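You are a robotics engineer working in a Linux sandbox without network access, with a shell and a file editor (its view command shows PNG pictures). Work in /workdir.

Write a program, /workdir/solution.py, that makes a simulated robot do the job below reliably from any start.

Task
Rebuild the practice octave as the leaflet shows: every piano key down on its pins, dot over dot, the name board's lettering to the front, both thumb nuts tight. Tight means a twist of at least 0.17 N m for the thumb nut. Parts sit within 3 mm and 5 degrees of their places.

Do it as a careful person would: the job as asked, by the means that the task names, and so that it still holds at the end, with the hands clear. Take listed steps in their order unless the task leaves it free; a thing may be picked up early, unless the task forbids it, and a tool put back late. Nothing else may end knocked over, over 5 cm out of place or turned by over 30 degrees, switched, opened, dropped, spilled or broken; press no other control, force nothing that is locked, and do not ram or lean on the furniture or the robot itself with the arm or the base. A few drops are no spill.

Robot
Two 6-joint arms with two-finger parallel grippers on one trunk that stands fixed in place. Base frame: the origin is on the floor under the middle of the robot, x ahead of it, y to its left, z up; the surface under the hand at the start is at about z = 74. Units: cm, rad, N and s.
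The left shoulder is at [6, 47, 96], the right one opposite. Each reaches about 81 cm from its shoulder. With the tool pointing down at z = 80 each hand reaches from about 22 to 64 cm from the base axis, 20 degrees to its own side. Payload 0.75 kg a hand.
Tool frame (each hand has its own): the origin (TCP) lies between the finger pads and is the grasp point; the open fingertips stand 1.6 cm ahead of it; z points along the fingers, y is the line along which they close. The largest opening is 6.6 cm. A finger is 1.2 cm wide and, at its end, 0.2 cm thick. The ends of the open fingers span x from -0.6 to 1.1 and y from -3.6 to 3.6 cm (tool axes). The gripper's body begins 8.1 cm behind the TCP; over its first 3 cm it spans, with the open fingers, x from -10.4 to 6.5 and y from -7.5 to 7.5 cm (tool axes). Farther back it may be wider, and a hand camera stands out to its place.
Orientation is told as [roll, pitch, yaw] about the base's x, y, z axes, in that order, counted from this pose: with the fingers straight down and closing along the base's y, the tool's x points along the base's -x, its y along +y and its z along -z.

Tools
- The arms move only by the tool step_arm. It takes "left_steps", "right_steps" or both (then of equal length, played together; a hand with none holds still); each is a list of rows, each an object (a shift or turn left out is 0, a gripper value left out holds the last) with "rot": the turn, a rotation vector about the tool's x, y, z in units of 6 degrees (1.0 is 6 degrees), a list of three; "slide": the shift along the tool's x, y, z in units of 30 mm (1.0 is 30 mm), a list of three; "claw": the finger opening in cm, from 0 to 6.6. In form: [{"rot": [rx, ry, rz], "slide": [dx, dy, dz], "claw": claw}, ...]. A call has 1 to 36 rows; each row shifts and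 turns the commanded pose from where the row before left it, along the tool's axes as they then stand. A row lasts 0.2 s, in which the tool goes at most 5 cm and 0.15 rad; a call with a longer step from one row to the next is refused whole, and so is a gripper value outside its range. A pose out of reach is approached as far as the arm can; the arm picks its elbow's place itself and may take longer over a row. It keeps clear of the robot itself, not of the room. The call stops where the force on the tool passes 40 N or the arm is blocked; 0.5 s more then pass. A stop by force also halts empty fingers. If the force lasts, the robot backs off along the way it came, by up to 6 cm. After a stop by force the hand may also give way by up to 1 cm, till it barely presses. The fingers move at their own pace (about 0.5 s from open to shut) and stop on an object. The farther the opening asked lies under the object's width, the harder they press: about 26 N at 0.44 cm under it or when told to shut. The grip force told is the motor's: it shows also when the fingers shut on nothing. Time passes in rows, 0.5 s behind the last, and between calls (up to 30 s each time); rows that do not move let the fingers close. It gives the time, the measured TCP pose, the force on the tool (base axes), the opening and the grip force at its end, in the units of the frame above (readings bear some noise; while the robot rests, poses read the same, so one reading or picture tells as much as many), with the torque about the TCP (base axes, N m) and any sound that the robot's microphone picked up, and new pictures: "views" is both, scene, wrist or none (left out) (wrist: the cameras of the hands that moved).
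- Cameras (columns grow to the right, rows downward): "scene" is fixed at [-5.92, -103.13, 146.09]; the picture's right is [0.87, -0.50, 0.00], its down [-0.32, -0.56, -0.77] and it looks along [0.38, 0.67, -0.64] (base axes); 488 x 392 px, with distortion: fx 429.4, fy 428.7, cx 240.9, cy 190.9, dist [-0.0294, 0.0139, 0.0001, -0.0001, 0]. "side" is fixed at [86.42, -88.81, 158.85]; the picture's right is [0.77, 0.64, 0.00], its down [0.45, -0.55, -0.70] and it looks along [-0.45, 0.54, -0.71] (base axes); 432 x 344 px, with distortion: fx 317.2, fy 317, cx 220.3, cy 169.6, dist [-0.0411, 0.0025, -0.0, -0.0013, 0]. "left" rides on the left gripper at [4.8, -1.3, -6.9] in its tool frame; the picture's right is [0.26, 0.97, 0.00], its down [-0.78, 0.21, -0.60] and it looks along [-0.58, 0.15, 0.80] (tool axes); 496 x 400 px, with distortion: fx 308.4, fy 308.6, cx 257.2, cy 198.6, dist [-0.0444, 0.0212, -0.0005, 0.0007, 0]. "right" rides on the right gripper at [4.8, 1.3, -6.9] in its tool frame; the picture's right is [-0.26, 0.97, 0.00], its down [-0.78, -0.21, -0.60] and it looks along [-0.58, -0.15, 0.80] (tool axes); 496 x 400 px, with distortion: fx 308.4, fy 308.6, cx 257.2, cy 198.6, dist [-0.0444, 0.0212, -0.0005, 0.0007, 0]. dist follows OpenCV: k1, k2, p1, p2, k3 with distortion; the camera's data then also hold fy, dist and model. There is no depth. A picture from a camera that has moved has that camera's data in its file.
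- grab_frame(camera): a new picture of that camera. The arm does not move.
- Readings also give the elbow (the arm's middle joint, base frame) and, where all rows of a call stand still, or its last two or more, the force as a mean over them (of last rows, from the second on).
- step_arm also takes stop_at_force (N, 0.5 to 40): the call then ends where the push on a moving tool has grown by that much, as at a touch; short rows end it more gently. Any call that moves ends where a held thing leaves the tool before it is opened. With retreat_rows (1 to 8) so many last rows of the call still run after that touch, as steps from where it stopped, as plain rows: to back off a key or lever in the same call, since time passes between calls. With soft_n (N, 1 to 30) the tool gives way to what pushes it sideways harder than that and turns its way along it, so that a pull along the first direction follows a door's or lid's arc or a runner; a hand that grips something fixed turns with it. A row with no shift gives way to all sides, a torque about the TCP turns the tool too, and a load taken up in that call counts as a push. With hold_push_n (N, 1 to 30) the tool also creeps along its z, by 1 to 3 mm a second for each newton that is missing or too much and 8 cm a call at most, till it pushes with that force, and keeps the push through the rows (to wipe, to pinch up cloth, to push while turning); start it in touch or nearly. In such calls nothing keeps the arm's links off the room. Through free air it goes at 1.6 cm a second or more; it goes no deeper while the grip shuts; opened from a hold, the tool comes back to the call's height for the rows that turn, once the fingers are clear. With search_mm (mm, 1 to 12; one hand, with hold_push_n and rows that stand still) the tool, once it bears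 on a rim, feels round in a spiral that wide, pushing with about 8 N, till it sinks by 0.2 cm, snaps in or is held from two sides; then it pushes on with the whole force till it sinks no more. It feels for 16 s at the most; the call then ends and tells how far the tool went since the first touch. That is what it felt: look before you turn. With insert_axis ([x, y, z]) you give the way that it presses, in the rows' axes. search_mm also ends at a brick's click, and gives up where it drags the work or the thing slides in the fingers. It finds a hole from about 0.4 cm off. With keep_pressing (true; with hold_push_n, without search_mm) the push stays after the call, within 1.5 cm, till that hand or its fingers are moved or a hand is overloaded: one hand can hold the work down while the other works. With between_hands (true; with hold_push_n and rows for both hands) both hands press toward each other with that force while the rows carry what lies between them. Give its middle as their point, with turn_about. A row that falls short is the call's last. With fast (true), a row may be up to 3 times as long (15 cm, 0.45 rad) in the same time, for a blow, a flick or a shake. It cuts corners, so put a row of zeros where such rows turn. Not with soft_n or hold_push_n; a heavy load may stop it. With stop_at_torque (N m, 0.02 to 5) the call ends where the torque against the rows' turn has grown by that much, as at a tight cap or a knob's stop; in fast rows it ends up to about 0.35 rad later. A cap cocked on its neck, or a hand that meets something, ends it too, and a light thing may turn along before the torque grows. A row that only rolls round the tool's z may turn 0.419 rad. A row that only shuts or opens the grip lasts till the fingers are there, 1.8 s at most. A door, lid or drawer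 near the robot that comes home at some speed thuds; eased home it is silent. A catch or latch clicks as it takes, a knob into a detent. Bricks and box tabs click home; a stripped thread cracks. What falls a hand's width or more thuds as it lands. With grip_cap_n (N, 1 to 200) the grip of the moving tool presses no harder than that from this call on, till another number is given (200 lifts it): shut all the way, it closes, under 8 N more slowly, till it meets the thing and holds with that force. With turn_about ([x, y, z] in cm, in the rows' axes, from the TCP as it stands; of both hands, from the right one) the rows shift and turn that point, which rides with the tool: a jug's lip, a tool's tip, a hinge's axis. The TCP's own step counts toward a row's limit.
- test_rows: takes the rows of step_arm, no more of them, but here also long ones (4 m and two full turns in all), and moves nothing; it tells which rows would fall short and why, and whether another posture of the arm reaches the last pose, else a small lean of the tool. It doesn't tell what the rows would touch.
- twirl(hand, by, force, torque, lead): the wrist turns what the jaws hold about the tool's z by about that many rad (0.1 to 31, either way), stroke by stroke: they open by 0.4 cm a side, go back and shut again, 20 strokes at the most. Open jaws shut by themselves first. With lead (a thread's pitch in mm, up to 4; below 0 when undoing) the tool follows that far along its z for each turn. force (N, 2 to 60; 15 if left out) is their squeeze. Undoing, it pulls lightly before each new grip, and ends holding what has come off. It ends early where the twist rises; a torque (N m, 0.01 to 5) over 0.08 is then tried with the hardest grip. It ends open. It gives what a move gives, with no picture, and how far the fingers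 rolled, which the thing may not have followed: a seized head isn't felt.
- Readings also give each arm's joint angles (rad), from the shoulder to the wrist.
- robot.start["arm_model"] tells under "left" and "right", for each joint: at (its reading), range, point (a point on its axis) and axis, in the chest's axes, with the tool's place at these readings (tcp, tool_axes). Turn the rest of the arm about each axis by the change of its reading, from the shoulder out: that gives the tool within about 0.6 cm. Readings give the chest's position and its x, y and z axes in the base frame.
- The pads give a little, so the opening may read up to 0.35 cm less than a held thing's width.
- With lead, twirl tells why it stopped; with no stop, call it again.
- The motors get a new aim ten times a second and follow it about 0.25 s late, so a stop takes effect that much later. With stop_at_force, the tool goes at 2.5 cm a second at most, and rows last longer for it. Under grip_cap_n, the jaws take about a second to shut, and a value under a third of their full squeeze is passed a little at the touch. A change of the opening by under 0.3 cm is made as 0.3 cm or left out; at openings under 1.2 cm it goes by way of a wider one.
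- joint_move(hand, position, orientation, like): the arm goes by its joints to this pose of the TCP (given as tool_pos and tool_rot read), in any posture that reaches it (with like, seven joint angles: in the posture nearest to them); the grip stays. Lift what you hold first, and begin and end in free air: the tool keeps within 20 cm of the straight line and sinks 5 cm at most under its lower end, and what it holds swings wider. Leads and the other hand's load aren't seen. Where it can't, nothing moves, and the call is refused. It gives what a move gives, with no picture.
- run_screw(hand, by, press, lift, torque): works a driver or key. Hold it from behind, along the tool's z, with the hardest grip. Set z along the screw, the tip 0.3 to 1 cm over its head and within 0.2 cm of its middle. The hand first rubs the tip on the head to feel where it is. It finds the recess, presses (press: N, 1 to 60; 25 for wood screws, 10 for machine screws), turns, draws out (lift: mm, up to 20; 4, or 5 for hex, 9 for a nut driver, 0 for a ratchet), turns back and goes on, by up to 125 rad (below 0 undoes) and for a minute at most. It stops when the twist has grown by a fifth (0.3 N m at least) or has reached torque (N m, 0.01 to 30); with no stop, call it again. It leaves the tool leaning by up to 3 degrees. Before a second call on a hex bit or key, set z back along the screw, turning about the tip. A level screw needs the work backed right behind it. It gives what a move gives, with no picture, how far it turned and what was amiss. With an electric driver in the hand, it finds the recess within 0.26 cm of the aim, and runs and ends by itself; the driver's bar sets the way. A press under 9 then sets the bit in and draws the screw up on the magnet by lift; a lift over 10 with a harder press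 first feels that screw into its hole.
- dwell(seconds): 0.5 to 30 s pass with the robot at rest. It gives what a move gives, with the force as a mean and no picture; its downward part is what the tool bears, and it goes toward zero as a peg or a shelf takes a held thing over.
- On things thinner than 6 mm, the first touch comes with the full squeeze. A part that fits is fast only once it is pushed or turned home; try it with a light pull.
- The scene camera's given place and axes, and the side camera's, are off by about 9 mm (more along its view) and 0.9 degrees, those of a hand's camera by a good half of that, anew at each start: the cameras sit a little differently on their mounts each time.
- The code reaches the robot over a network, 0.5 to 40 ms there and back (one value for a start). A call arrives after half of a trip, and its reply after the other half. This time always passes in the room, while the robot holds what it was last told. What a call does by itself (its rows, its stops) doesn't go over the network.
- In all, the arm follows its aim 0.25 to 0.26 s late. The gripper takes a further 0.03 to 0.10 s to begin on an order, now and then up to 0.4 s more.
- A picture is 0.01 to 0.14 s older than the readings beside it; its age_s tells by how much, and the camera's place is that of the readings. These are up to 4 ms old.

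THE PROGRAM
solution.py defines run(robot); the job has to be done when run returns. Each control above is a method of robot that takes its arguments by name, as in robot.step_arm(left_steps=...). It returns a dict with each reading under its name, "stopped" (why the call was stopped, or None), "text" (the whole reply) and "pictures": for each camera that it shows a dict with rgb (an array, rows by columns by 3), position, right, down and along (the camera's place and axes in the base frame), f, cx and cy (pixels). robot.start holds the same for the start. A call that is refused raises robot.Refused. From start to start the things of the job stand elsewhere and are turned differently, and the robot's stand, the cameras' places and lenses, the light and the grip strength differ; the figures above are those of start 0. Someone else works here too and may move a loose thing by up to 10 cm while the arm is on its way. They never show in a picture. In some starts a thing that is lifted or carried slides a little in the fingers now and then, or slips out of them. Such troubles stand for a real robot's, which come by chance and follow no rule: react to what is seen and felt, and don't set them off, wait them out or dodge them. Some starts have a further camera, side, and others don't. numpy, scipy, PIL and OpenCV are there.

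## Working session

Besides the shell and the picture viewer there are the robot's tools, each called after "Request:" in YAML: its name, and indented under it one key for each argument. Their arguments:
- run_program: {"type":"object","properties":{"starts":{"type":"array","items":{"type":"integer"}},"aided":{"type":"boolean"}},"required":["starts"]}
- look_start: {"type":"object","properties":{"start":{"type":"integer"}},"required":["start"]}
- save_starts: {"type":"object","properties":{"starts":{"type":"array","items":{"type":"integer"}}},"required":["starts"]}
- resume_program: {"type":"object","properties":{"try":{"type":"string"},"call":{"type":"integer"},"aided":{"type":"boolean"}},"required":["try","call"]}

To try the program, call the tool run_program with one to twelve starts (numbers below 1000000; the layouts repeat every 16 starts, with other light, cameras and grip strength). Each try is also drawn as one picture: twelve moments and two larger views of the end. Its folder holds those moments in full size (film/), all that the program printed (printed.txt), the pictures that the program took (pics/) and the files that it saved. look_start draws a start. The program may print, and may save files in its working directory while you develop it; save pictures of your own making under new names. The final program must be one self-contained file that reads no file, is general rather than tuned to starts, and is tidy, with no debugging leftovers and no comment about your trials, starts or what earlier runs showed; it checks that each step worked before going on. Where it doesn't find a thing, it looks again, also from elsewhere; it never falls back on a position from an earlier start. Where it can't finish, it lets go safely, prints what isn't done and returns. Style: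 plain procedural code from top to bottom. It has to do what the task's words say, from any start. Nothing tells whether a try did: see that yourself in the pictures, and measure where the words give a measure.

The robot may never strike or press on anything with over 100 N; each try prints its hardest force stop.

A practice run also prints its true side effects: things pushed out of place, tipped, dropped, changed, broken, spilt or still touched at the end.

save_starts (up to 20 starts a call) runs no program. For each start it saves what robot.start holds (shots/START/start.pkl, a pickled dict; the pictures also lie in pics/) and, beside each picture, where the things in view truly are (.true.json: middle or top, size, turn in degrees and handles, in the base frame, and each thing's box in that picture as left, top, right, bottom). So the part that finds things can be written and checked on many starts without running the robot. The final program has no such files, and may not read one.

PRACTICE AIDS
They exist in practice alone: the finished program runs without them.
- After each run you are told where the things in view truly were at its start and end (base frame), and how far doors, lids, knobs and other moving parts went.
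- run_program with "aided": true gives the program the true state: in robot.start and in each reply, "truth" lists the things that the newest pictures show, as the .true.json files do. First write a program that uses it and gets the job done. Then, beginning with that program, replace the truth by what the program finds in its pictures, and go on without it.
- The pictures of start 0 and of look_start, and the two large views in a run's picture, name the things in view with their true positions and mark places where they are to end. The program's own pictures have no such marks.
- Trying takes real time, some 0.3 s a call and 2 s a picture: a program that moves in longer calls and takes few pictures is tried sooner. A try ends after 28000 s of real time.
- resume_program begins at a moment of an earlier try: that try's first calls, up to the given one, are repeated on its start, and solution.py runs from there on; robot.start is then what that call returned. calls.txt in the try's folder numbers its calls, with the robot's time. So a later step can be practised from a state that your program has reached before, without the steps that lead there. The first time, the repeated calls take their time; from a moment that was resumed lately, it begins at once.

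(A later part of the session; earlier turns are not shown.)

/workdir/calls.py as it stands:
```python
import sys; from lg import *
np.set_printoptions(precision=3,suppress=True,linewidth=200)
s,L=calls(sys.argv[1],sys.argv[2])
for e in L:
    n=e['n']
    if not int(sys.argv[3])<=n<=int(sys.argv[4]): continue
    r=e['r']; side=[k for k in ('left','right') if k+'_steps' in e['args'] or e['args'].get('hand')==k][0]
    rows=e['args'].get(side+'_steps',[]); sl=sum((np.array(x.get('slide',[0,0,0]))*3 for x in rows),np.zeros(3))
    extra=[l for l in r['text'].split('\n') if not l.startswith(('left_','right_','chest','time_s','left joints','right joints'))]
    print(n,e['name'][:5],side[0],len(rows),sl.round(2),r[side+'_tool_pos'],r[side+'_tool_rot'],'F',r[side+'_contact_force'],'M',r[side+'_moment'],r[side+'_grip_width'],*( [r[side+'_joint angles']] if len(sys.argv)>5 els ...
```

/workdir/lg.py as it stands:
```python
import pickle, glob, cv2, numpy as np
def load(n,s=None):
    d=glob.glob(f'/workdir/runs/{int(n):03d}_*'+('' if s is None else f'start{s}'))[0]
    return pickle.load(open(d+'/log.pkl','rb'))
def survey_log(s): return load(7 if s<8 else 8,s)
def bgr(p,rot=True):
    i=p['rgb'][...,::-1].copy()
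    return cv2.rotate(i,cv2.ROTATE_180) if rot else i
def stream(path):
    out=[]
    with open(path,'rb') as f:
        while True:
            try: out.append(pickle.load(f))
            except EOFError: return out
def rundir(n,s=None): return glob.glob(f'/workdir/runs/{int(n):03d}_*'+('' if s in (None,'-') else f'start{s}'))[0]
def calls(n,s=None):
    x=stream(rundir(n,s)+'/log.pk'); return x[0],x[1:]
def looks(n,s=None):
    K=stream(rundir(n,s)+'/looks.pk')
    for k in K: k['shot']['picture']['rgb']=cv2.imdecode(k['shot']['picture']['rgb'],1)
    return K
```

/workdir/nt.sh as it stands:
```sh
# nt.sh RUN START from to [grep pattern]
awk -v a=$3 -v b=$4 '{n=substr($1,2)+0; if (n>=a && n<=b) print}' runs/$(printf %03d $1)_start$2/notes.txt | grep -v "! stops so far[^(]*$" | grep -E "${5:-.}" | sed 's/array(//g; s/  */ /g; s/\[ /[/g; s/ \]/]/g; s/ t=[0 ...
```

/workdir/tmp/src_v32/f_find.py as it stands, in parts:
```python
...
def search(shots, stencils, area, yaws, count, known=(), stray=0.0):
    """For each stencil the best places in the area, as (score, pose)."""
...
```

Request:
run_program:
  starts: [142,143,144,146,147,148,149,150,151,152,153]

```text
start 142: the program ran to its end; ended at 1291 s after 672 calls; force stops 1, the hardest at 47 N; side effects: none; picture: runs/032_start142/film.png
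truly, at the start (base frame, cm): red dot piano key middle [38.6, -35.9, 74.9], turned -91.0 degrees; orange dot piano key middle [42.2, 17.5, 74.9], turned -90.0 degrees; yellow dot piano key middle [39.1, -47.6, 74.9], turned -86.0 degrees; green dot piano key middle [34.3, 1.1, 74.9], turned -88.0 degrees; teal dot piano key middle [40.2, 27.3, 74.9], turned -97.0 degrees; blue dot piano key middle [39.7, -59.6, 74.9], turned -74.0 degrees; purple dot piano key middle [42.0, 12.0, 74.9], turned 92.0 degrees; pink dot piano key middle [39.9, -41.7, 74.9], turned -85.0 degrees; black piano key middle [39.8, 21.7, 75.5], turned -92.0 degrees; black piano key middle [38.3, 7.5, 75.5], turned -93.0 degrees; black piano key middle [34.3, -29.3, 75.5], turned -90.0 degrees; black piano key middle [38.8, -52.2, 75.5], turned -88.0 degrees; black piano key middle [46.1, 37.3, 75.5], turned 99.0 degrees; cheek block middle [62.4, -4.8, 76.2], turned 98.0 degrees; cheek block middle [78.6, -42.4, 76.2], turned 169.0 degrees; front strip middle [68.6, 12.4, 75.1], turned -89.0 degrees
truly, at the end (base frame, cm): red dot piano key middle [36.2, -6.9, 77.8], turned -91.0 degrees; orange dot piano key middle [36.2, -9.3, 77.8], turned -91.0 degrees; yellow dot piano key middle [36.2, -11.6, 77.8], turned -91.0 degrees; green dot piano key middle [36.2, -14.0, 77.8], turned -91.0 degrees; teal dot piano key middle [36.2, -16.3, 77.8], turned -91.0 degrees; blue dot piano key middle [36.1, -18.7, 77.8], turned -90.0 degrees; purple dot piano key middle [36.1, -21.0, 77.8], turned -90.0 degrees; pink dot piano key middle [36.1, -23.4, 77.8], turned -91.0 degrees; black piano key middle [38.4, -10.7, 78.4], turned -90.0 degrees; black piano key middle [38.4, -14.9, 78.4], turned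 -91.0 degrees; black piano key middle [38.4, -17.5, 78.4], turned -91.0 degrees; black piano key middle [38.4, -20.2, 78.4], turned -90.0 degrees; black piano key middle [38.5, -7.9, 78.4], turned -91.0 degrees; cheek block middle [29.1, -4.4, 77.9], turned -91.0 degrees; cheek block middle [29.0, -25.9, 77.9], turned -90.0 degrees; front strip middle [22.3, -15.1, 76.8], turned -90.0 degrees
Setback: the front strip is not all the way down.
Setback: the front strip is not all the way down.
Setback: the hand met something.
Setback: the hand met something.
Setback: the hand met something.
Setback: the hand met something.
Setback: the hand met something.
Setback: the hand met something.
Setback: the hand met something.
Setback: the hand met something.
Not done: front strip, name board, rail, thumb nut, thumb nut.

start 143: the program ran to its end; ended at 1714 s after 816 calls; force stops 0; side effects: none; picture: runs/032_start143/film.png
truly, at the start (base frame, cm): red dot piano key middle [33.8, -37.2, 74.9], turned -90.0 degrees; orange dot piano key middle [34.0, 15.8, 74.9], turned -89.0 degrees; yellow dot piano key middle [32.9, -46.1, 74.9], turned -94.0 degrees; green dot piano key middle [29.8, 2.5, 74.9], turned -94.0 degrees; teal dot piano key middle [33.0, 27.5, 74.9], turned -90.0 degrees; blue dot piano key middle [31.6, -58.4, 74.9], turned -90.0 degrees; purple dot piano key middle [31.7, 10.2, 74.9], turned -90.0 degrees; pink dot piano key middle [32.5, -41.3, 74.9], turned -89.0 degrees; black piano key middle [35.5, 22.2, 75.5], turned 89.0 degrees; black piano key middle [34.4, 6.8, 75.5], turned -90.0 degrees; black piano key middle [42.1, -30.6, 75.5], turned -92.0 degrees; black piano key middle [29.7, -52.5, 75.5], turned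 -88.0 degrees; black piano key middle [31.0, 36.0, 75.5], turned -62.0 degrees; cheek block middle [58.2, -24.7, 76.2], turned -5.0 degrees; cheek block middle [63.4, -37.4, 76.2], turned 177.0 degrees; front strip middle [56.6, 11.1, 75.1], turned -82.0 degrees
truly, at the end (base frame, cm): red dot piano key middle [36.1, -7.5, 77.8], turned -89.0 degrees; orange dot piano key middle [36.1, -9.9, 77.8], turned -89.0 degrees; yellow dot piano key middle [36.2, -12.2, 77.8], turned -90.0 degrees; green dot piano key middle [36.3, -14.5, 77.8], turned -90.0 degrees; teal dot piano key middle [36.2, -16.9, 77.8], turned -90.0 degrees; blue dot piano key middle [36.2, -19.2, 77.8], turned -90.0 degrees; purple dot piano key middle [36.1, -21.6, 77.8], turned -89.0 degrees; pink dot piano key middle [36.2, -23.9, 77.8], turned -90.0 degrees; black piano key middle [38.4, -11.3, 78.4], turned -90.0 degrees; black piano key middle [38.4, -15.4, 78.4], turned -90.0 degrees; black piano key middle [38.4, -18.1, 78.4], turned -90.0 degrees; black piano key middle [38.6, -20.7, 78.4], turned -89.0 degrees; black piano key middle [38.5, -8.4, 78.4], turned -89.0 degrees; cheek block middle [29.1, -5.1, 77.9], turned -89.0 degrees; cheek block middle [29.2, -26.5, 77.9], turned -89.0 degrees; front strip middle [22.4, -15.8, 76.8], turned -90.0 degrees
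Setback: the front strip slipped out of the hand.
The octave is rebuilt and both thumb nuts are tight.

start 144: the program ran to its end; ended at 1713 s after 818 calls; force stops 0; side effects: none; picture: runs/032_start144/film.png
truly, at the start (base frame, cm): red dot piano key middle [34.3, -47.0, 74.9], turned -85.0 degrees; orange dot piano key middle [37.2, 6.7, 74.9], turned -91.0 degrees; yellow dot piano key middle [32.8, -57.8, 74.9], turned -92.0 degrees; green dot piano key middle [33.0, -7.0, 74.9], turned -89.0 degrees; teal dot piano key middle [33.5, 16.4, 74.9], turned -92.0 degrees; blue dot piano key middle [33.9, -71.8, 74.9], turned -61.0 degrees; purple dot piano key middle [29.0, 0.6, 74.9], turned -91.0 degrees; pink dot piano key middle [34.5, -52.1, 74.9], turned -90.0 degrees; black piano key middle [36.6, 11.0, 75.5], turned -90.0 degrees; black piano key middle [34.3, -3.2, 75.5], turned -90.0 degrees; black piano key middle [34.1, -39.8, 75.5], turned -89.0 degrees; black piano key middle [36.0, -62.2, 75.5], turned -90.0 degrees; black piano key middle [34.1, 22.9, 75.5], turned -80.0 degrees; cheek block middle [54.9, -34.6, 76.2], turned 14.0 degrees; cheek block middle [62.0, -51.5, 76.2], turned 170.0 degrees; front strip middle [58.0, -2.3, 75.1], turned -88.0 degrees
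truly, at the end (base frame, cm): red dot piano key middle [36.2, -16.8, 77.8], turned -90.0 degrees; orange dot piano key middle [36.2, -19.2, 77.8], turned -90.0 degrees; yellow dot piano key middle [36.2, -21.5, 77.8], turned -90.0 degrees; green dot piano key middle [36.2, -23.8, 77.8], turned -90.0 degrees; teal dot piano key middle [36.2, -26.2, 77.8], turned -90.0 degrees; blue dot piano key middle [36.0, -28.5, 77.8], turned -90.0 degrees; purple dot piano key middle [36.0, -30.9, 77.8], turned -90.0 degrees; pink dot piano key middle [36.1, -33.3, 77.8], turned -90.0 degrees; black piano key middle [38.4, -20.6, 78.4], turned -90.0 degrees; black piano key middle [38.5, -24.7, 78.4], turned -90.0 degrees; black piano key middle [38.4, -27.4, 78.4], turned -90.0 degrees; black piano key middle [38.4, -30.1, 78.4], turned -90.0 degrees; black piano key middle [38.6, -17.7, 78.4], turned -90.0 degrees; cheek block middle [29.1, -14.3, 77.9], turned -90.0 degrees; cheek block middle [29.1, -35.8, 77.9], turned -90.0 degrees; front strip middle [22.4, -25.0, 76.8], turned 90.0 degrees
Setback: the name board is not where it was.
The octave is rebuilt and both thumb nuts are tight.

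start 146: the program ran to its end; ended at 1823 s after 881 calls; force stops 0; side effects: none; picture: runs/032_start146/film.png
truly, at the start (base frame, cm): red dot piano key middle [34.1, -37.5, 74.9], turned -93.0 degrees; orange dot piano key middle [36.7, 17.9, 74.9], turned -93.0 degrees; yellow dot piano key middle [43.2, -46.2, 74.9], turned -89.0 degrees; green dot piano key middle [38.0, 1.5, 74.9], turned -84.0 degrees; teal dot piano key middle [39.2, 26.7, 74.9], turned -87.0 degrees; blue dot piano key middle [38.0, -57.5, 74.9], turned -90.0 degrees; purple dot piano key middle [37.4, 11.8, 74.9], turned -91.0 degrees; pink dot piano key middle [35.9, -42.0, 74.9], turned -91.0 degrees; black piano key middle [37.3, 21.9, 75.5], turned -90.0 degrees; black piano key middle [39.4, 6.8, 75.5], turned -90.0 degrees; black piano key middle [36.5, -33.3, 75.5], turned -90.0 degrees; black piano key middle [32.3, -51.0, 75.5], turned -90.0 degrees; black piano key middle [32.9, 34.9, 75.5], turned -94.0 degrees; cheek block middle [61.7, -20.7, 76.2], turned -158.0 degrees; cheek block middle [60.3, -4.4, 76.2], turned 35.0 degrees; front strip middle [68.1, 25.9, 75.1], turned 69.0 degrees
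truly, at the end (base frame, cm): red dot piano key middle [37.7, -7.8, 77.8], turned -91.0 degrees; orange dot piano key middle [37.7, -10.1, 77.8], turned -91.0 degrees; yellow dot piano key middle [37.7, -12.5, 77.8], turned -91.0 degrees; green dot piano key middle [37.7, -14.8, 77.8], turned -91.0 degrees; teal dot piano key middle [37.5, -17.2, 77.8], turned -91.0 degrees; blue dot piano key middle [37.5, -19.5, 77.8], turned -91.0 degrees; purple dot piano key middle [37.4, -21.9, 77.8], turned -91.0 degrees; pink dot piano key middle [37.5, -24.2, 77.8], turned -91.0 degrees; black piano key middle [40.0, -11.6, 78.4], turned -91.0 degrees; black piano key middle [39.9, -15.7, 78.4], turned -91.0 degrees; black piano key middle [39.9, -18.4, 78.4], turned -91.0 degrees; black piano key middle [39.8, -21.1, 78.4], turned -91.0 degrees; black piano key middle [40.1, -8.8, 78.4], turned -91.0 degrees; cheek block middle [30.4, -26.6, 77.9], turned -91.0 degrees; cheek block middle [30.7, -5.1, 77.9], turned -91.0 degrees; front strip middle [23.8, -15.7, 76.8], turned 89.0 degrees
The octave is rebuilt and both thumb nuts are tight.

start 147: the program ran to its end; ended at 1894 s after 893 calls; force stops 0; side effects: none; picture: runs/032_start147/film.png
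truly, at the start (base frame, cm): red dot piano key middle [37.3, -35.9, 74.9], turned -86.0 degrees; orange dot piano key middle [41.6, 16.7, 74.9], turned -90.0 degrees; yellow dot piano key middle [40.7, -46.2, 74.9], turned -85.0 degrees; green dot piano key middle [41.1, 1.2, 74.9], turned -91.0 degrees; teal dot piano key middle [43.6, 27.3, 74.9], turned -96.0 degrees; blue dot piano key middle [46.2, -57.6, 74.9], turned -92.0 degrees; purple dot piano key middle [35.4, 11.7, 74.9], turned -94.0 degrees; pink dot piano key middle [35.1, -40.7, 74.9], turned -90.0 degrees; black piano key middle [39.3, 22.3, 75.5], turned -88.0 degrees; black piano key middle [45.2, 5.9, 75.5], turned -94.0 degrees; black piano key middle [39.0, -30.6, 75.5], turned -95.0 degrees; black piano key middle [38.0, -51.8, 75.5], turned -95.0 degrees; black piano key middle [44.1, 36.0, 75.5], turned -79.0 degrees; cheek block middle [61.6, -8.2, 76.2], turned 85.0 degrees; cheek block middle [61.5, -24.7, 76.2], turned 78.0 degrees; front strip middle [68.3, 20.4, 75.1], turned -64.0 degrees
truly, at the end (base frame, cm): red dot piano key middle [36.0, -6.9, 77.8], turned -90.0 degrees; orange dot piano key middle [36.2, -9.3, 77.8], turned -90.0 degrees; yellow dot piano key middle [36.0, -11.6, 77.8], turned -90.0 degrees; green dot piano key middle [36.2, -14.0, 77.8], turned -90.0 degrees; teal dot piano key middle [36.2, -16.3, 77.8], turned -90.0 degrees; blue dot piano key middle [36.0, -18.7, 77.8], turned -90.0 degrees; purple dot piano key middle [36.1, -21.0, 77.8], turned -90.0 degrees; pink dot piano key middle [36.0, -23.4, 77.8], turned -90.0 degrees; black piano key middle [38.5, -10.7, 78.4], turned -90.0 degrees; black piano key middle [38.5, -14.8, 78.4], turned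 -90.0 degrees; black piano key middle [38.4, -17.5, 78.4], turned -90.0 degrees; black piano key middle [38.5, -20.2, 78.4], turned -90.0 degrees; black piano key middle [38.4, -7.9, 78.4], turned -90.0 degrees; cheek block middle [29.0, -4.4, 77.9], turned -90.0 degrees; cheek block middle [29.1, -25.9, 77.9], turned -90.0 degrees; front strip middle [22.3, -15.1, 76.8], turned -90.0 degrees
Setback: the orange key is not where it was.
Setback: the black key slipped out of the hand.
The octave is rebuilt and both thumb nuts are tight.

start 148: the program ran to its end; ended at 1689 s after 836 calls; force stops 0; side effects: none; picture: runs/032_start148/film.png
truly, at the start (base frame, cm): red dot piano key middle [36.6, -25.3, 74.9], turned -90.0 degrees; orange dot piano key middle [39.3, 27.3, 74.9], turned -89.0 degrees; yellow dot piano key middle [40.0, -36.8, 74.9], turned -93.0 degrees; green dot piano key middle [34.8, 12.0, 74.9], turned -94.0 degrees; teal dot piano key middle [38.4, 38.0, 74.9], turned -91.0 degrees; blue dot piano key middle [37.6, -49.1, 74.9], turned -80.0 degrees; purple dot piano key middle [33.8, 21.0, 74.9], turned -87.0 degrees; pink dot piano key middle [34.8, -30.8, 74.9], turned -92.0 degrees; black piano key middle [38.5, 33.2, 75.5], turned -97.0 degrees; black piano key middle [39.4, 16.8, 75.5], turned -90.0 degrees; black piano key middle [33.4, -20.9, 75.5], turned -88.0 degrees; black piano key middle [31.4, -42.6, 75.5], turned -92.0 degrees; black piano key middle [38.8, 45.7, 75.5], turned 98.0 degrees; cheek block middle [63.6, 0.6, 76.2], turned 47.0 degrees; cheek block middle [61.8, -14.8, 76.2], turned -4.0 degrees; front strip middle [58.3, 22.7, 75.1], turned -93.0 degrees
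truly, at the end (base frame, cm): red dot piano key middle [37.4, 4.5, 77.8], turned -89.0 degrees; orange dot piano key middle [37.5, 2.1, 77.8], turned -90.0 degrees; yellow dot piano key middle [37.4, -0.2, 77.8], turned -90.0 degrees; green dot piano key middle [37.5, -2.6, 77.8], turned -90.0 degrees; teal dot piano key middle [37.5, -4.9, 77.8], turned -90.0 degrees; blue dot piano key middle [37.5, -7.3, 77.8], turned -90.0 degrees; purple dot piano key middle [37.4, -9.6, 77.8], turned -90.0 degrees; pink dot piano key middle [37.5, -12.0, 77.8], turned -90.0 degrees; black piano key middle [39.6, 0.7, 78.4], turned -90.0 degrees; black piano key middle [39.7, -3.4, 78.4], turned -90.0 degrees; black piano key middle [39.7, -6.1, 78.4], turned -90.0 degrees; black piano key middle [39.8, -8.8, 78.4], turned -89.0 degrees; black piano key middle [39.7, 3.5, 78.4], turned -90.0 degrees; cheek block middle [30.3, 6.9, 77.9], turned -90.0 degrees; cheek block middle [30.5, -14.6, 77.9], turned -89.0 degrees; front strip middle [23.6, -3.9, 76.8], turned -90.0 degrees
The octave is rebuilt and both thumb nuts are tight.

start 149: the program ran to its end; ended at 1916 s after 889 calls; force stops 0; side effects: none; picture: runs/032_start149/film.png
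truly, at the start (base frame, cm): red dot piano key middle [38.8, -35.6, 74.9], turned -88.0 degrees; orange dot piano key middle [39.6, 15.7, 74.9], turned -90.0 degrees; yellow dot piano key middle [37.4, -46.0, 74.9], turned -88.0 degrees; green dot piano key middle [39.4, 2.4, 74.9], turned -86.0 degrees; teal dot piano key middle [35.9, 27.5, 74.9], turned -96.0 degrees; blue dot piano key middle [34.8, -55.8, 74.9], turned -89.0 degrees; purple dot piano key middle [38.0, 11.8, 74.9], turned -90.0 degrees; pink dot piano key middle [37.5, -40.7, 74.9], turned -90.0 degrees; black piano key middle [38.4, 21.4, 75.5], turned -84.0 degrees; black piano key middle [41.0, 6.7, 75.5], turned -89.0 degrees; black piano key middle [47.8, -30.2, 75.5], turned -87.0 degrees; black piano key middle [39.4, -51.4, 75.5], turned -87.0 degrees; black piano key middle [46.6, 35.0, 75.5], turned -83.0 degrees; cheek block middle [62.6, -6.4, 76.2], turned -150.0 degrees; cheek block middle [63.6, -21.1, 76.2], turned 48.0 degrees; front strip middle [55.6, 17.3, 75.1], turned -86.0 degrees
truly, at the end (base frame, cm): red dot piano key middle [36.9, -8.1, 77.8], turned -91.0 degrees; orange dot piano key middle [36.8, -10.4, 77.8], turned -91.0 degrees; yellow dot piano key middle [36.9, -12.8, 77.8], turned -91.0 degrees; green dot piano key middle [36.9, -15.1, 77.8], turned -90.0 degrees; teal dot piano key middle [36.9, -17.5, 77.8], turned -90.0 degrees; blue dot piano key middle [36.8, -19.8, 77.8], turned -90.0 degrees; purple dot piano key middle [36.7, -22.2, 77.8], turned -91.0 degrees; pink dot piano key middle [36.6, -24.5, 77.8], turned -91.0 degrees; black piano key middle [39.1, -11.9, 78.4], turned -91.0 degrees; black piano key middle [39.1, -16.0, 78.4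], turned -91.0 degrees; black piano key middle [39.1, -18.7, 78.4], turned -91.0 degrees; black piano key middle [39.0, -21.4, 78.4], turned -91.0 degrees; black piano key middle [39.3, -9.0, 78.4], turned -91.0 degrees; cheek block middle [29.9, -5.5, 77.9], turned -91.0 degrees; cheek block middle [29.7, -26.9, 77.9], turned -91.0 degrees; front strip middle [23.0, -16.2, 76.8], turned -91.0 degrees
Setback: the grip missed the cheek block.
The octave is rebuilt and both thumb nuts are tight.

start 150: the program ran to its end; ended at 1799 s after 861 calls; force stops 0; side effects: none; picture: runs/032_start150/film.png
truly, at the start (base frame, cm): red dot piano key middle [34.6, -36.8, 74.9], turned -96.0 degrees; orange dot piano key middle [37.4, 18.1, 74.9], turned -89.0 degrees; yellow dot piano key middle [37.3, -48.2, 74.9], turned -91.0 degrees; green dot piano key middle [36.5, 0.9, 74.9], turned -91.0 degrees; teal dot piano key middle [38.0, 27.5, 74.9], turned -90.0 degrees; blue dot piano key middle [39.6, -57.3, 74.9], turned -94.0 degrees; purple dot piano key middle [41.1, 11.0, 74.9], turned -88.0 degrees; pink dot piano key middle [35.8, -42.3, 74.9], turned -91.0 degrees; black piano key middle [38.7, 23.1, 75.5], turned -91.0 degrees; black piano key middle [39.2, 5.7, 75.5], turned -83.0 degrees; black piano key middle [44.6, -29.9, 75.5], turned -89.0 degrees; black piano key middle [39.5, -52.0, 75.5], turned -91.0 degrees; black piano key middle [50.8, 32.6, 75.5], turned -96.0 degrees; cheek block middle [62.0, -9.3, 76.2], turned 22.0 degrees; cheek block middle [67.5, -51.8, 76.2], turned -80.0 degrees; front strip middle [32.8, 39.3, 75.1], turned 179.0 degrees
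truly, at the end (base frame, cm): red dot piano key middle [37.7, -8.0, 77.8], turned -91.0 degrees; orange dot piano key middle [37.8, -10.3, 77.8], turned -91.0 degrees; yellow dot piano key middle [37.8, -12.7, 77.8], turned -91.0 degrees; green dot piano key middle [37.8, -15.0, 77.8], turned -91.0 degrees; teal dot piano key middle [37.8, -17.4, 77.8], turned -91.0 degrees; blue dot piano key middle [37.6, -19.7, 77.8], turned -91.0 degrees; purple dot piano key middle [37.5, -22.1, 77.8], turned -91.0 degrees; pink dot piano key middle [37.5, -24.4, 77.8], turned -91.0 degrees; black piano key middle [40.0, -11.8, 78.4], turned -91.0 degrees; black piano key middle [40.0, -15.9, 78.4], turned -91.0 degrees; black piano key middle [39.9, -18.6, 78.4], turned -91.0 degrees; black piano key middle [39.9, -21.3, 78.4], turned -91.0 degrees; black piano key middle [40.2, -8.9, 78.4], turned -91.0 degrees; cheek block middle [30.8, -5.4, 77.9], turned -91.0 degrees; cheek block middle [30.5, -26.9, 77.9], turned -91.0 degrees; front strip middle [23.9, -15.9, 76.8], turned -91.0 degrees
The octave is rebuilt and both thumb nuts are tight.

start 151: the program ran to its end; ended at 1728 s after 829 calls; force stops 0; side effects: none; picture: runs/032_start151/film.png
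truly, at the start (base frame, cm): red dot piano key middle [38.0, -36.5, 74.9], turned -90.0 degrees; orange dot piano key middle [35.1, 17.9, 74.9], turned -92.0 degrees; yellow dot piano key middle [39.3, -47.9, 74.9], turned -87.0 degrees; green dot piano key middle [34.2, 2.8, 74.9], turned -91.0 degrees; teal dot piano key middle [37.9, 26.4, 74.9], turned -90.0 degrees; blue dot piano key middle [37.8, -61.7, 74.9], turned -102.0 degrees; purple dot piano key middle [34.7, 11.7, 74.9], turned -95.0 degrees; pink dot piano key middle [38.3, -41.1, 74.9], turned -88.0 degrees; black piano key middle [39.4, 22.2, 75.5], turned -90.0 degrees; black piano key middle [39.4, 6.8, 75.5], turned -90.0 degrees; black piano key middle [37.3, -30.9, 75.5], turned -89.0 degrees; black piano key middle [41.6, -53.6, 75.5], turned -91.0 degrees; black piano key middle [31.7, 36.2, 75.5], turned -86.0 degrees; cheek block middle [61.1, -3.9, 76.2], turned 135.0 degrees; cheek block middle [67.6, -30.5, 76.2], turned 0.0 degrees; front strip middle [55.0, 17.1, 75.1], turned -92.0 degrees
truly, at the end (base frame, cm): red dot piano key middle [38.0, -8.6, 77.8], turned -91.0 degrees; orange dot piano key middle [38.0, -11.0, 77.8], turned -90.0 degrees; yellow dot piano key middle [38.0, -13.3, 77.8], turned -90.0 degrees; green dot piano key middle [38.1, -15.7, 77.8], turned -90.0 degrees; teal dot piano key middle [38.0, -18.0, 77.8], turned -90.0 degrees; blue dot piano key middle [37.9, -20.4, 77.8], turned -90.0 degrees; purple dot piano key middle [37.9, -22.8, 77.8], turned -91.0 degrees; pink dot piano key middle [38.0, -25.1, 77.8], turned -90.0 degrees; black piano key middle [40.3, -12.4, 78.4], turned -91.0 degrees; black piano key middle [40.2, -16.6, 78.4],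 turned -90.0 degrees; black piano key middle [40.3, -19.2, 78.4], turned -91.0 degrees; black piano key middle [40.2, -21.9, 78.4], turned -90.0 degrees; black piano key middle [40.3, -9.6, 78.4], turned -91.0 degrees; cheek block middle [31.0, -6.1, 77.9], turned -90.0 degrees; cheek block middle [30.9, -27.6, 77.9], turned -91.0 degrees; front strip middle [24.2, -16.7, 76.8], turned -90.0 degrees
Setback: the red key is not where it was.
The octave is rebuilt and both thumb nuts are tight.

start 152: the program ran to its end; ended at 1868 s after 907 calls; force stops 0; side effects: none; picture: runs/032_start152/film.png
truly, at the start (base frame, cm): red dot piano key middle [40.0, -36.8, 74.9], turned -91.0 degrees; orange dot piano key middle [39.3, 16.1, 74.9], turned -88.0 degrees; yellow dot piano key middle [39.1, -47.5, 74.9], turned -91.0 degrees; green dot piano key middle [34.9, 3.0, 74.9], turned -92.0 degrees; teal dot piano key middle [35.7, 27.3, 74.9], turned -89.0 degrees; blue dot piano key middle [34.7, -61.6, 74.9], turned -105.0 degrees; purple dot piano key middle [38.0, 11.8, 74.9], turned -90.0 degrees; pink dot piano key middle [42.2, -42.0, 74.9], turned -87.0 degrees; black piano key middle [36.9, 21.8, 75.5], turned -88.0 degrees; black piano key middle [38.9, 7.4, 75.5], turned -87.0 degrees; black piano key middle [37.2, -32.1, 75.5], turned -94.0 degrees; black piano key middle [36.1, -52.3, 75.5], turned -85.0 degrees; black piano key middle [41.0, 34.5, 75.5], turned -77.0 degrees; cheek block middle [63.1, -5.9, 76.2], turned -109.0 degrees; cheek block middle [63.6, -28.3, 76.2], turned 30.0 degrees; front strip middle [54.7, 15.3, 75.1], turned -91.0 degrees
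truly, at the end (base frame, cm): red dot piano key middle [38.1, -8.8, 77.8], turned -91.0 degrees; orange dot piano key middle [38.1, -11.1, 77.8], turned -91.0 degrees; yellow dot piano key middle [38.0, -13.5, 77.8], turned -91.0 degrees; green dot piano key middle [38.1, -15.8, 77.8], turned -91.0 degrees; teal dot piano key middle [38.1, -18.2, 77.8], turned -91.0 degrees; blue dot piano key middle [37.9, -20.5, 77.8], turned -91.0 degrees; purple dot piano key middle [37.9, -22.9, 77.8], turned -91.0 degrees; pink dot piano key middle [37.9, -25.2, 77.8], turned -91.0 degrees; black piano key middle [40.3, -12.6, 78.4], turned -91.0 degrees; black piano key middle [40.3, -16.7, 78.4], turned -91.0 degrees; black piano key middle [40.4, -19.4, 78.4], turned -91.0 degrees; black piano key middle [40.1, -22.1, 78.4], turned -91.0 degrees; black piano key middle [40.5, -9.8, 78.4], turned -91.0 degrees; cheek block middle [31.2, -6.1, 77.9], turned -91.0 degrees; cheek block middle [30.8, -27.6, 77.9], turned -91.0 degrees; front strip middle [24.2, -16.8, 76.8], turned -91.0 degrees
Setback: the black key is not all the way down.
Setback: the hands cannot get at the black key.
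The octave is rebuilt and both thumb nuts are tight.

start 153: the program ran to its end; ended at 2068 s after 970 calls; force stops 0; side effects: none; picture: runs/032_start153/film.png
truly, at the start (base frame, cm): red dot piano key middle [34.1, -35.3, 74.9], turned -90.0 degrees; orange dot piano key middle [35.2, 16.5, 74.9], turned -90.0 degrees; yellow dot piano key middle [38.0, -47.0, 74.9], turned -90.0 degrees; green dot piano key middle [41.9, 0.2, 74.9], turned -88.0 degrees; teal dot piano key middle [39.5, 27.8, 74.9], turned -94.0 degrees; blue dot piano key middle [35.1, -56.1, 74.9], turned -88.0 degrees; purple dot piano key middle [36.2, 10.4, 74.9], turned -90.0 degrees; pink dot piano key middle [39.7, -42.4, 74.9], turned -89.0 degrees; black piano key middle [39.4, 21.9, 75.5], turned -82.0 degrees; black piano key middle [36.5, 6.5, 75.5], turned -91.0 degrees; black piano key middle [37.9, -31.3, 75.5], turned -86.0 degrees; black piano key middle [41.8, -51.8, 75.5], turned -91.0 degrees; black piano key middle [35.4, 32.7, 75.5], turned -86.0 degrees; cheek block middle [64.0, -4.7, 76.2], turned 157.0 degrees; cheek block middle [61.7, -25.0, 76.2], turned -66.0 degrees; front strip middle [56.5, 19.2, 75.1], turned -90.0 degrees
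truly, at the end (base frame, cm): red dot piano key middle [37.0, -7.9, 77.8], turned -90.0 degrees; orange dot piano key middle [37.1, -10.3, 77.8], turned -91.0 degrees; yellow dot piano key middle [37.1, -12.6, 77.8], turned -90.0 degrees; green dot piano key middle [37.1, -15.0, 77.8], turned -90.0 degrees; teal dot piano key middle [37.1, -17.4, 77.8], turned -90.0 degrees; blue dot piano key middle [37.0, -19.7, 77.8], turned -90.0 degrees; purple dot piano key middle [37.0, -22.0, 77.8], turned -91.0 degrees; pink dot piano key middle [36.9, -24.4, 77.8], turned -90.0 degrees; black piano key middle [39.3, -11.7, 78.4], turned -91.0 degrees; black piano key middle [39.3, -15.8, 78.4], turned -91.0 degrees; black piano key middle [39.4, -18.5, 78.4], turned -90.0 degrees; black piano key middle [39.2, -21.3, 78.4], turned -91.0 degrees; black piano key middle [39.3, -8.9, 78.4], turned -91.0 degrees; cheek block middle [30.0, -5.4, 77.9], turned -90.0 degrees; cheek block middle [29.9, -26.9, 77.9], turned -90.0 degrees; front strip middle [23.2, -16.1, 76.8], turned -90.0 degrees
Setback: the purple key slipped out of the hand.
Setback: the black key slipped out of the hand.
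Setback: the cheek block slipped out of the hand.
Setback: the hands cannot turn the cheek block over.
Setback: the name board slipped out of the hand.
The octave is rebuilt and both thumb nuts are tight.
```

```bash
cd /workdir; W=190 ./nt.sh 32 142 500 700 | grep -v checkpoint | awk '/== front strip/{f=1} f' | head -80
```

```text
[534] == front strip left 7.06 -0.6 0.3 True
[537] sight front strip left 0.68 0.49 135.0 [0.421 -0.016 -0. -0. 0. 0.007] [-0.03 -0.057 -0.034 0.003 -0.001 0.002]
[540] sight front strip left 0.53 0.47 142.0 [0.152 -0.124 -0. -0. 0. 0.001] [0.007 0.017 -0.002 0. 0. -0.]
[542] gripped 1.03 [-0.001 -0.041 -0.053 -0. 0.003 0.001]
[544] inspect 0.18 0.08 124.0 0.0 0.0 [0.016 -0.003 -0.001 0.006 0.001 -0.008] [0.002 -0.091 0.032 -0. -0.003 0.001]
[546] inspect 0.16 0.12 122.0 0.21 110.0 [-0.003 -0.016 0.037 -0. -0.012 -0.006] [-0.209 0.085 -0.184 -0.001 -0. 0.001]
[549] set down [-0.044 0.063 -0.021 -0.002 0.002 0.005] -0.1
[551] == front strip right 0.45 0.15 0 False
[554] sight front strip right 0.41 0.41 152.0 [-0.375 0.113 0. -0. 0. -0.012] [-0.041 0.004 0.051 0. -0.001 0.]
[556] sight front strip right 0.41 0.41 193.0 [-0.083 0.049 -0. -0. 0. 0.003] [-0.065 0.016 -0.004 -0. -0.001 -0.]
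[558] gripped 1.0 [-0.061 -0.019 -0.331 -0.003 -0. 0.001]
[560] inspect 0.44 0.0 120.0 0.28 113.0 [0. -0.014 -0.013 -0.002 -0.001 -0.] [-0.009 0.13 0.005 -0.001 -0. 0.]
[563] inspect 0.42 0.24 121.0 0.4 1140.0 [0.002 -0.09 0.008 0.001 -0.002 0.007] [0.155 -0.007 -0.016 0.007 -0.002 -0.001]
[564] helper 0.43 0.34 86.0 0.55 983.0 [-0.124 0. -0.001 0. -0.009 -0.003] [-0.027 0.111 -0.203 -0.003 -0.005 -0.002]
[566] inspect 0.43 0.29 120.0 0.41 1175.0 [0. -0.05 -0.015 -0.001 -0. 0.006] [0.196 0.003 0.038 0.008 -0.004 0.003]
[567] helper 0.44 0.35 90.0 0.55 952.0 [-0.014 -0.002 0.013 0. -0.002 -0.001] [-0.012 0.122 -0.219 -0.002 -0.006 -0.001]
[569] inspect 0.35 0.28 120.0 0.36 1083.0 [0. -0.035 -0.002 0.003 0.001 0.007] [0.193 -0.009 0.006 0.007 -0.005 0.001]
[571] inspect 0.4 0.29 121.0 0.38 1126.0 [0. -0.046 -0.011 0.002 -0. 0.004] [0.16 -0.166 0.081 -0.001 -0.003 -0.001]
[572] hover [0.039 -0.092 1.949 -0.001 -0.001 0.001] -1.2
[573] down [0.051 0.033 0.916 0.001 -0.002 0.001] [-1.0, 0.1, -2.3]
[574] down [0.037 -0.043 0.251 -0.001 -0.001 0.004] [-2.4, -6.6, -1.2]
[574] threaded [0.037 -0.043 0.251 -0.001 -0.001 0.004] [-2.4, -6.6, -1.2]
[579] checked 0.29 0.25 152.0 [0.04 0.008 0.171 -0.03 -0.012 0.004] [0.522 -0.181] [23.155 -14.989 74. -0. 0. -0.004] [0.005 -0.023 0.003 0. -0.001 -0.001]
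[579] dot front strip None
[579] SETBACK the front strip is not all the way down
[579] == front strip right 2.49 0 0 True
[581] sight front strip right 0.24 0.24 152.0 [0.008 0.047 0.013 -0. -0.019 -0.003] [-0.028 -0.053 0.062 0. -0.001 0.001]
[582] ! right hand out of reach, approached as far as the arm can: row 2 (row 2: the arm would meet the robot's body; short by 2.0 cm and 0.0 rad)
[585] sight front strip right 0.3 0.3 106.0 [-0.025 -0.001 0.028 -0.002 -0.035 -0.003] [-0.086 -0.028 -0.009 0.003 -0. -0.001]
[587] gripped 1.0 [0.105 0.032 0.111 -0.001 0.002 0.003]
[589] inspect 0.41 0.0 99.0 0.52 991.0 [0. 0.053 -0.014 -0.004 -0.002 -0.006] [-0.023 -0.113 0.042 -0.001 -0.001 -0.]
[591] inspect 0.37 0.0 112.0 0.36 157.0 [-0. 0.02 -0.008 -0.002 -0.002 -0.005] [-0.032 -0.034 0.098 -0. -0.002 -0.]
[594] set down [-0.001 0.212 0.363 0.007 -0.001 0.] -0.8
[596] == front strip right 0.09 0 0 False
[598] sight front strip right 0.46 0.47 141.0 [-0.167 -0.016 0. -0. 0. 0.005] [0.023 -0.066 0.004 0.001 -0. 0.]
[600] sight front strip right 0.42 0.42 178.0 [-0.159 -0.007 -0. 0. 0. -0.001] [0.002 -0.016 -0.005 0. 0. 0.]
[602] gripped 1.0 [-0.053 -0.095 -0.179 -0.006 0.004 0.001]
[604] inspect 0.44 0.0 113.0 0.42 118.0 [-0. 0.025 -0.025 0. 0.001 0.003] [0.034 -0.045 0.047 0. -0.002 -0.001]
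[608] inspect 0.34 0.0 113.0 0.44 747.0 [0. 0.023 0.005 -0.002 -0. 0.002] [-0.079 -0.099 0.019 -0.002 0.002 0.006]
[609] helper 0.41 0.35 94.0 0.61 1040.0 [0.091 -0.025 0.156 0.002 -0.008 -0.003] [0.028 0.108 -0.142 -0.004 -0.009 -0.002]
[611] inspect 0.34 0.0 113.0 0.45 649.0 [0. 0.005 -0.003 -0. 0. 0.001] [-0.075 -0.077 0.036 -0.001 0.002 0.003]
[612] helper 0.38 0.33 95.0 0.64 1045.0 [0.081 -0.008 0.023 0.001 0.003 -0.002] [0.041 0.098 -0.122 -0.003 -0.007 -0.001]
[614] inspect 0.33 0.0 111.0 0.46 575.0 [-0. -0.028 -0.008 0.002 0. -0.001] [-0.057 -0.117 0.034 -0.003 0.004 0.003]
[616] inspect 0.42 0.0 111.0 0.46 595.0 [0. -0.012 -0.005 0.001 0.001 -0.002] [-0.109 -0.112 -0.087 -0.002 -0.002 0.007]
[616] hover [-0.043 0.016 1.999 0.001 0.002 -0.005] -1.5
[617] down [-0.084 0.067 0.895 0. 0.001 0.004] [-0.7, 4.1, -0.6]
[618] down [-0.14 0.106 0.214 0.005 0. 0.001] [-2.2, -0.5, -1.7]
[618] threaded [-0.14 0.106 0.214 0.005 0. 0.001] [-2.2, -0.5, -1.7]
[623] checked 0.28 0.25 152.0 [0.001 -0.01 0.11 -0.026 -0.008 0.004] [0.422 -0.202] [23.167 -14.99 74. -0. 0. -0.003] [0.024 -0.093 0.005 -0.002 -0.001 0.]
[623] dot front strip None
[623] SETBACK the front strip is not all the way down
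[623] == front strip right 2.64 0 0.15 True
[625] sight front strip right 0.39 0.39 146.0 [-0.01 -0.04 0.017 0.001 0.004 0.001] [-0.04 -0.101 0.061 -0. -0. 0.001]
[627] sight front strip right 0.48 0.46 118.0 [0.01 0.031 -0.023 0.002 0.001 -0.001] [-0.027 -0.092 0.067 0.001 -0.001 0.001]
[628] SETBACK the hand met something
[629] == front strip right 2.64 0 -0.15 True
[631] sight front strip right 0.42 0.43 98.0 [-0.024 0.284 -0.039 0.007 -0.004 0.002] [-0.017 -0.071 0.011 0. 0. 0.003]
[633] sight front strip right 0.51 0.44 118.0 [0.003 0.091 -0.019 0.003 0.001 0.] [-0.004 -0.084 0.061 -0.001 0. 0.001]
[634] SETBACK the hand met something
[635] == front strip right 2.83 -0.1 -0.15 True
[637] sight front strip right 0.43 0.43 96.0 [-0.004 -0.098 -0.002 0. -0.003 -0.002] [-0.033 -0.064 0.032 0. 0. 0.002]
[639] sight front strip right 0.51 0.4 114.0 [0.005 0.066 -0.009 0.003 0.002 0.001] [-0.02 -0.1 0.078 -0. -0. 0.001]
[640] SETBACK the hand met something
[641] == front strip right 2.84 -0.1 0.15 True
[643] sight front strip right 0.38 0.39 137.0 [0.002 -0.349 -0.032 -0.005 0.002 -0.] [-0.05 -0.085 0.078 0. -0. 0.]
[645] sight front strip right 0.49 0.43 111.0 [0.002 0.016 -0.021 0.003 0. -0.] [-0.037 -0.053 0.085 0.002 -0.001 -0.001]
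[646] SETBACK the hand met something
[647] == front strip right 2.94 0.15 -0.15 True
[649] sight front strip right 0.42 0.42 104.0 [-0.032 -0.016 -0.036 0.004 -0.015 0.003] [-0.007 -0.005 0.05 0.001 0.001 -0.001]
[650] ! right hand out of reach, approached as far as the arm can: row 2 (row 2: the arm would meet the robot's body; short by 0.4 cm and 0.0 rad)
[651] sight front strip right 0.44 0.44 128.0 [0.008 -0.246 -0.147 0.007 -0.034 -0.003] [-0.001 0.008 0.072 0.001 0.001 -0.002]
[652] ! stopped in row 5 (right hand): the force on the tool passed its limit at 47 N (the readings are from after the stop); the commanded pose is now the measured one
[652] SETBACK the hand met something
[653] == front strip right 2.94 0.15 0.15 True
[655] sight front strip right 0.39 0.4 155.0 [0.053 0.218 0.017 0.003 0.018 -0.] [-0.013 -0.164 0.027 -0.002 0. -0.001]
[657] sight front strip right 0.52 0.53 130.0 [0.023 -0.02 0.032 0.001 0.004 -0.002] [-0.056 -0.123 0.09 -0. -0.001 0.003]
[658] SETBACK the hand met something
[659] == front strip right 3.04 0 0.15 True
[661] sight front strip right 0.39 0.39 143.0 [-0.032 -0.017 0.008 0. 0.014 0.001] [-0.032 -0.098 0.102 0. -0.001 -0.]
[663] sight front strip right 0.5 0.46 118.0 [0.004 -0.026 0.014 -0. 0.001 0.001] [-0.038 -0.075 0.105 0.002 -0.001 0.]
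```

```bash
cd /workdir && python lk.py 32 142 "[579,581,585,623,625,627]" 0.9 3; python calls.py 32 142 626 634
```

```text
626 step_ r 5 [-0.17  0.06  4.71] [22.9, -14.64, 80.78] [0.14, 0.061, 1.522] F [0.9, 1.7, -1.0] M [-0.18, 0.11, 0.03] 2.8
627 step_ r 1 [0. 0. 0.] [22.9, -14.64, 80.78] [0.14, 0.061, 1.522] F [1.9, 2.1, -0.6] M [-0.18, 0.12, 0.06] 2.8
628 step_ r 5 [-0.07  0.02  2.19] [22.76, -14.55, 79.32] [0.136, 0.047, 1.515] F [0.3, -2.1, 13.4] M [-0.37, 0.0, 0.02] 2.72
629 step_ r 7 [ 0.09  0.64 -6.71] [22.92, -14.53, 85.36] [0.129, 0.049, 1.515] F [4.4, 5.3, -0.9] M [-0.14, 0.04, 0.01] 2.8
630 step_ r 31 [-0.43 -0.66 -0.25] [23.69, -15.24, 85.45] [-0.138, -0.056, -1.627] F [-0.7, 2.6, -1.1] M [-0.03, 0.0, 0.0] 6.6
631 step_ r 1 [0. 0. 0.] [23.69, -15.24, 85.46] [-0.138, -0.056, -1.625] F [1.1, 2.8, -1.9] M [-0.06, 0.01, 0.0] 6.6
632 step_ r 5 [ 0.33 -0.14  4.83] [22.98, -15.16, 80.83] [-0.141, -0.049, -1.62] F [1.8, 3.4, 0.0] M [-0.23, 0.15, 0.08] 2.8
633 step_ r 1 [0. 0. 0.] [22.97, -15.16, 80.83] [-0.141, -0.049, -1.62] F [1.9, 1.8, -1.7] M [-0.1, 0.04, 0.06] 2.8
634 step_ r 6 [ 0.19 -0.04  2.19] [22.77, -14.94, 79.31] [-0.131, -0.033, -1.624] F [0.9, -2.0, 14.6] M [-0.23, -0.13, 0.04] 2.71
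```

View /workdir/tmp/a.png

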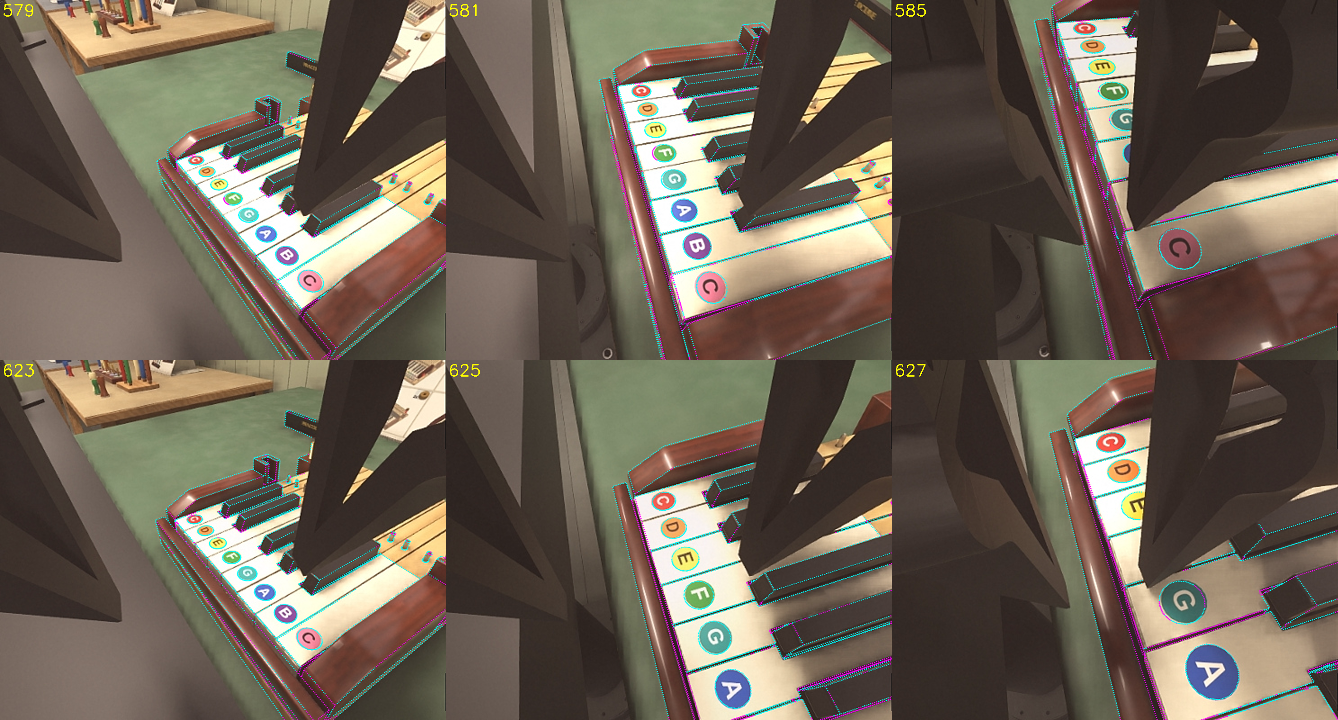

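```bash
cd /workdir && cat > tmp/t6.py <<'EOF'
import re,glob,collections,numpy as np
D=collections.defaultdict(list)
for f in sorted(glob.glob('runs/02[89]_*/notes.txt')+glob.glob('runs/03*/notes.txt')):
    part=None
    for l in open(f):
        l=re.sub(r'array\(|np.float64\(','',l)
        m=re.search(r'\] == (.*?) (left|right) ',l)
        if m: part=m.group(1)
        m=re.match(r'\[(\d+).*?\] checked (\S+) (\S+) (\S+) \[(.*?)\] \[(.*?)\]',l)
        if m:
            k=part if 'key' not in part or 'black' in part else 'white'
            D[k].append((f[5:-10],int(m.group(1)),float(m.group(2)),*map(float,m.group(6).split())))
for k,v in D.items():
    a=np.array([x[2:] for x in v]); hi=a[:,1:].max(1); lo=a[:,1:].min(1)
    print(k,len(v),'match',np.percentile(a[:,0],[1,10,50]).round(2),'hi',np.percentile(hi,[50,90,97,99]).round(2),'lo',np.percentile(lo,[1,3,10,50]).round(2))
    print('    ',[x for x in v if max(x[3:])>.2 or min(x[3:])<-.25 or x[2]<.25][:16])
EOF
python - < tmp/t6.py
```

```text
white 414 match [0.49 0.55 0.59] hi [0.07 0.1  0.12 0.13] lo [-0.15 -0.12 -0.1  -0.03]
     []
black key 253 match [0.38 0.44 0.54] hi [0.09 0.13 0.15 0.19] lo [-0.16 -0.12 -0.08 -0.  ]
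     [('029_start108', 373, 0.44, 0.24, 0.147), ('032_start152', 472, 0.59, -0.227, 0.45)]
cheek block 100 match [0.31 0.35 0.38] hi [0.01 0.06 0.13 0.16] lo [-0.44 -0.32 -0.21 -0.09]
     [('028_start101', 643, 0.35, -0.007, -0.479), ('028_start99', 510, 0.37, -0.316, -0.024), ('029_start114', 668, 0.38, -0.1, -0.442), ('029_start116', 559, 0.4, -0.334, -0.052), ('031_start139', 494, 0.39, 0.237, 0.126), ('032_start144', 474, 0.37, -0.301, -0.111)]
front strip 51 match [0.29 0.36 0.49] hi [-0.08  0.03  0.33  0.47] lo [-0.27 -0.26 -0.2  -0.15]
     [('029_start115', 600, 0.38, -0.272, -0.067), ('030_start128', 644, 0.47, -0.275, -0.057), ('030_start130', 590, 0.36, 0.244, -0.125), ('032_start142', 579, 0.29, 0.522, -0.181), ('032_start142', 623, 0.28, 0.422, -0.202)]
name board 49 match [0.28 0.37 0.62] hi [-0.1  -0.06 -0.02  0.  ] lo [-0.25 -0.24 -0.2  -0.13]
     []
rail 49 match [0.42 0.49 0.54] hi [-0.    0.04  0.07  0.08] lo [-0.32 -0.19 -0.16 -0.08]
     [('029_start108', 888, 0.38, 0.035, -0.431)]
thumb nut 99 match [0.51 0.62 0.69] hi [0.   0.04 0.05 0.06] lo [-0.08 -0.07 -0.06 -0.02]
     []
```

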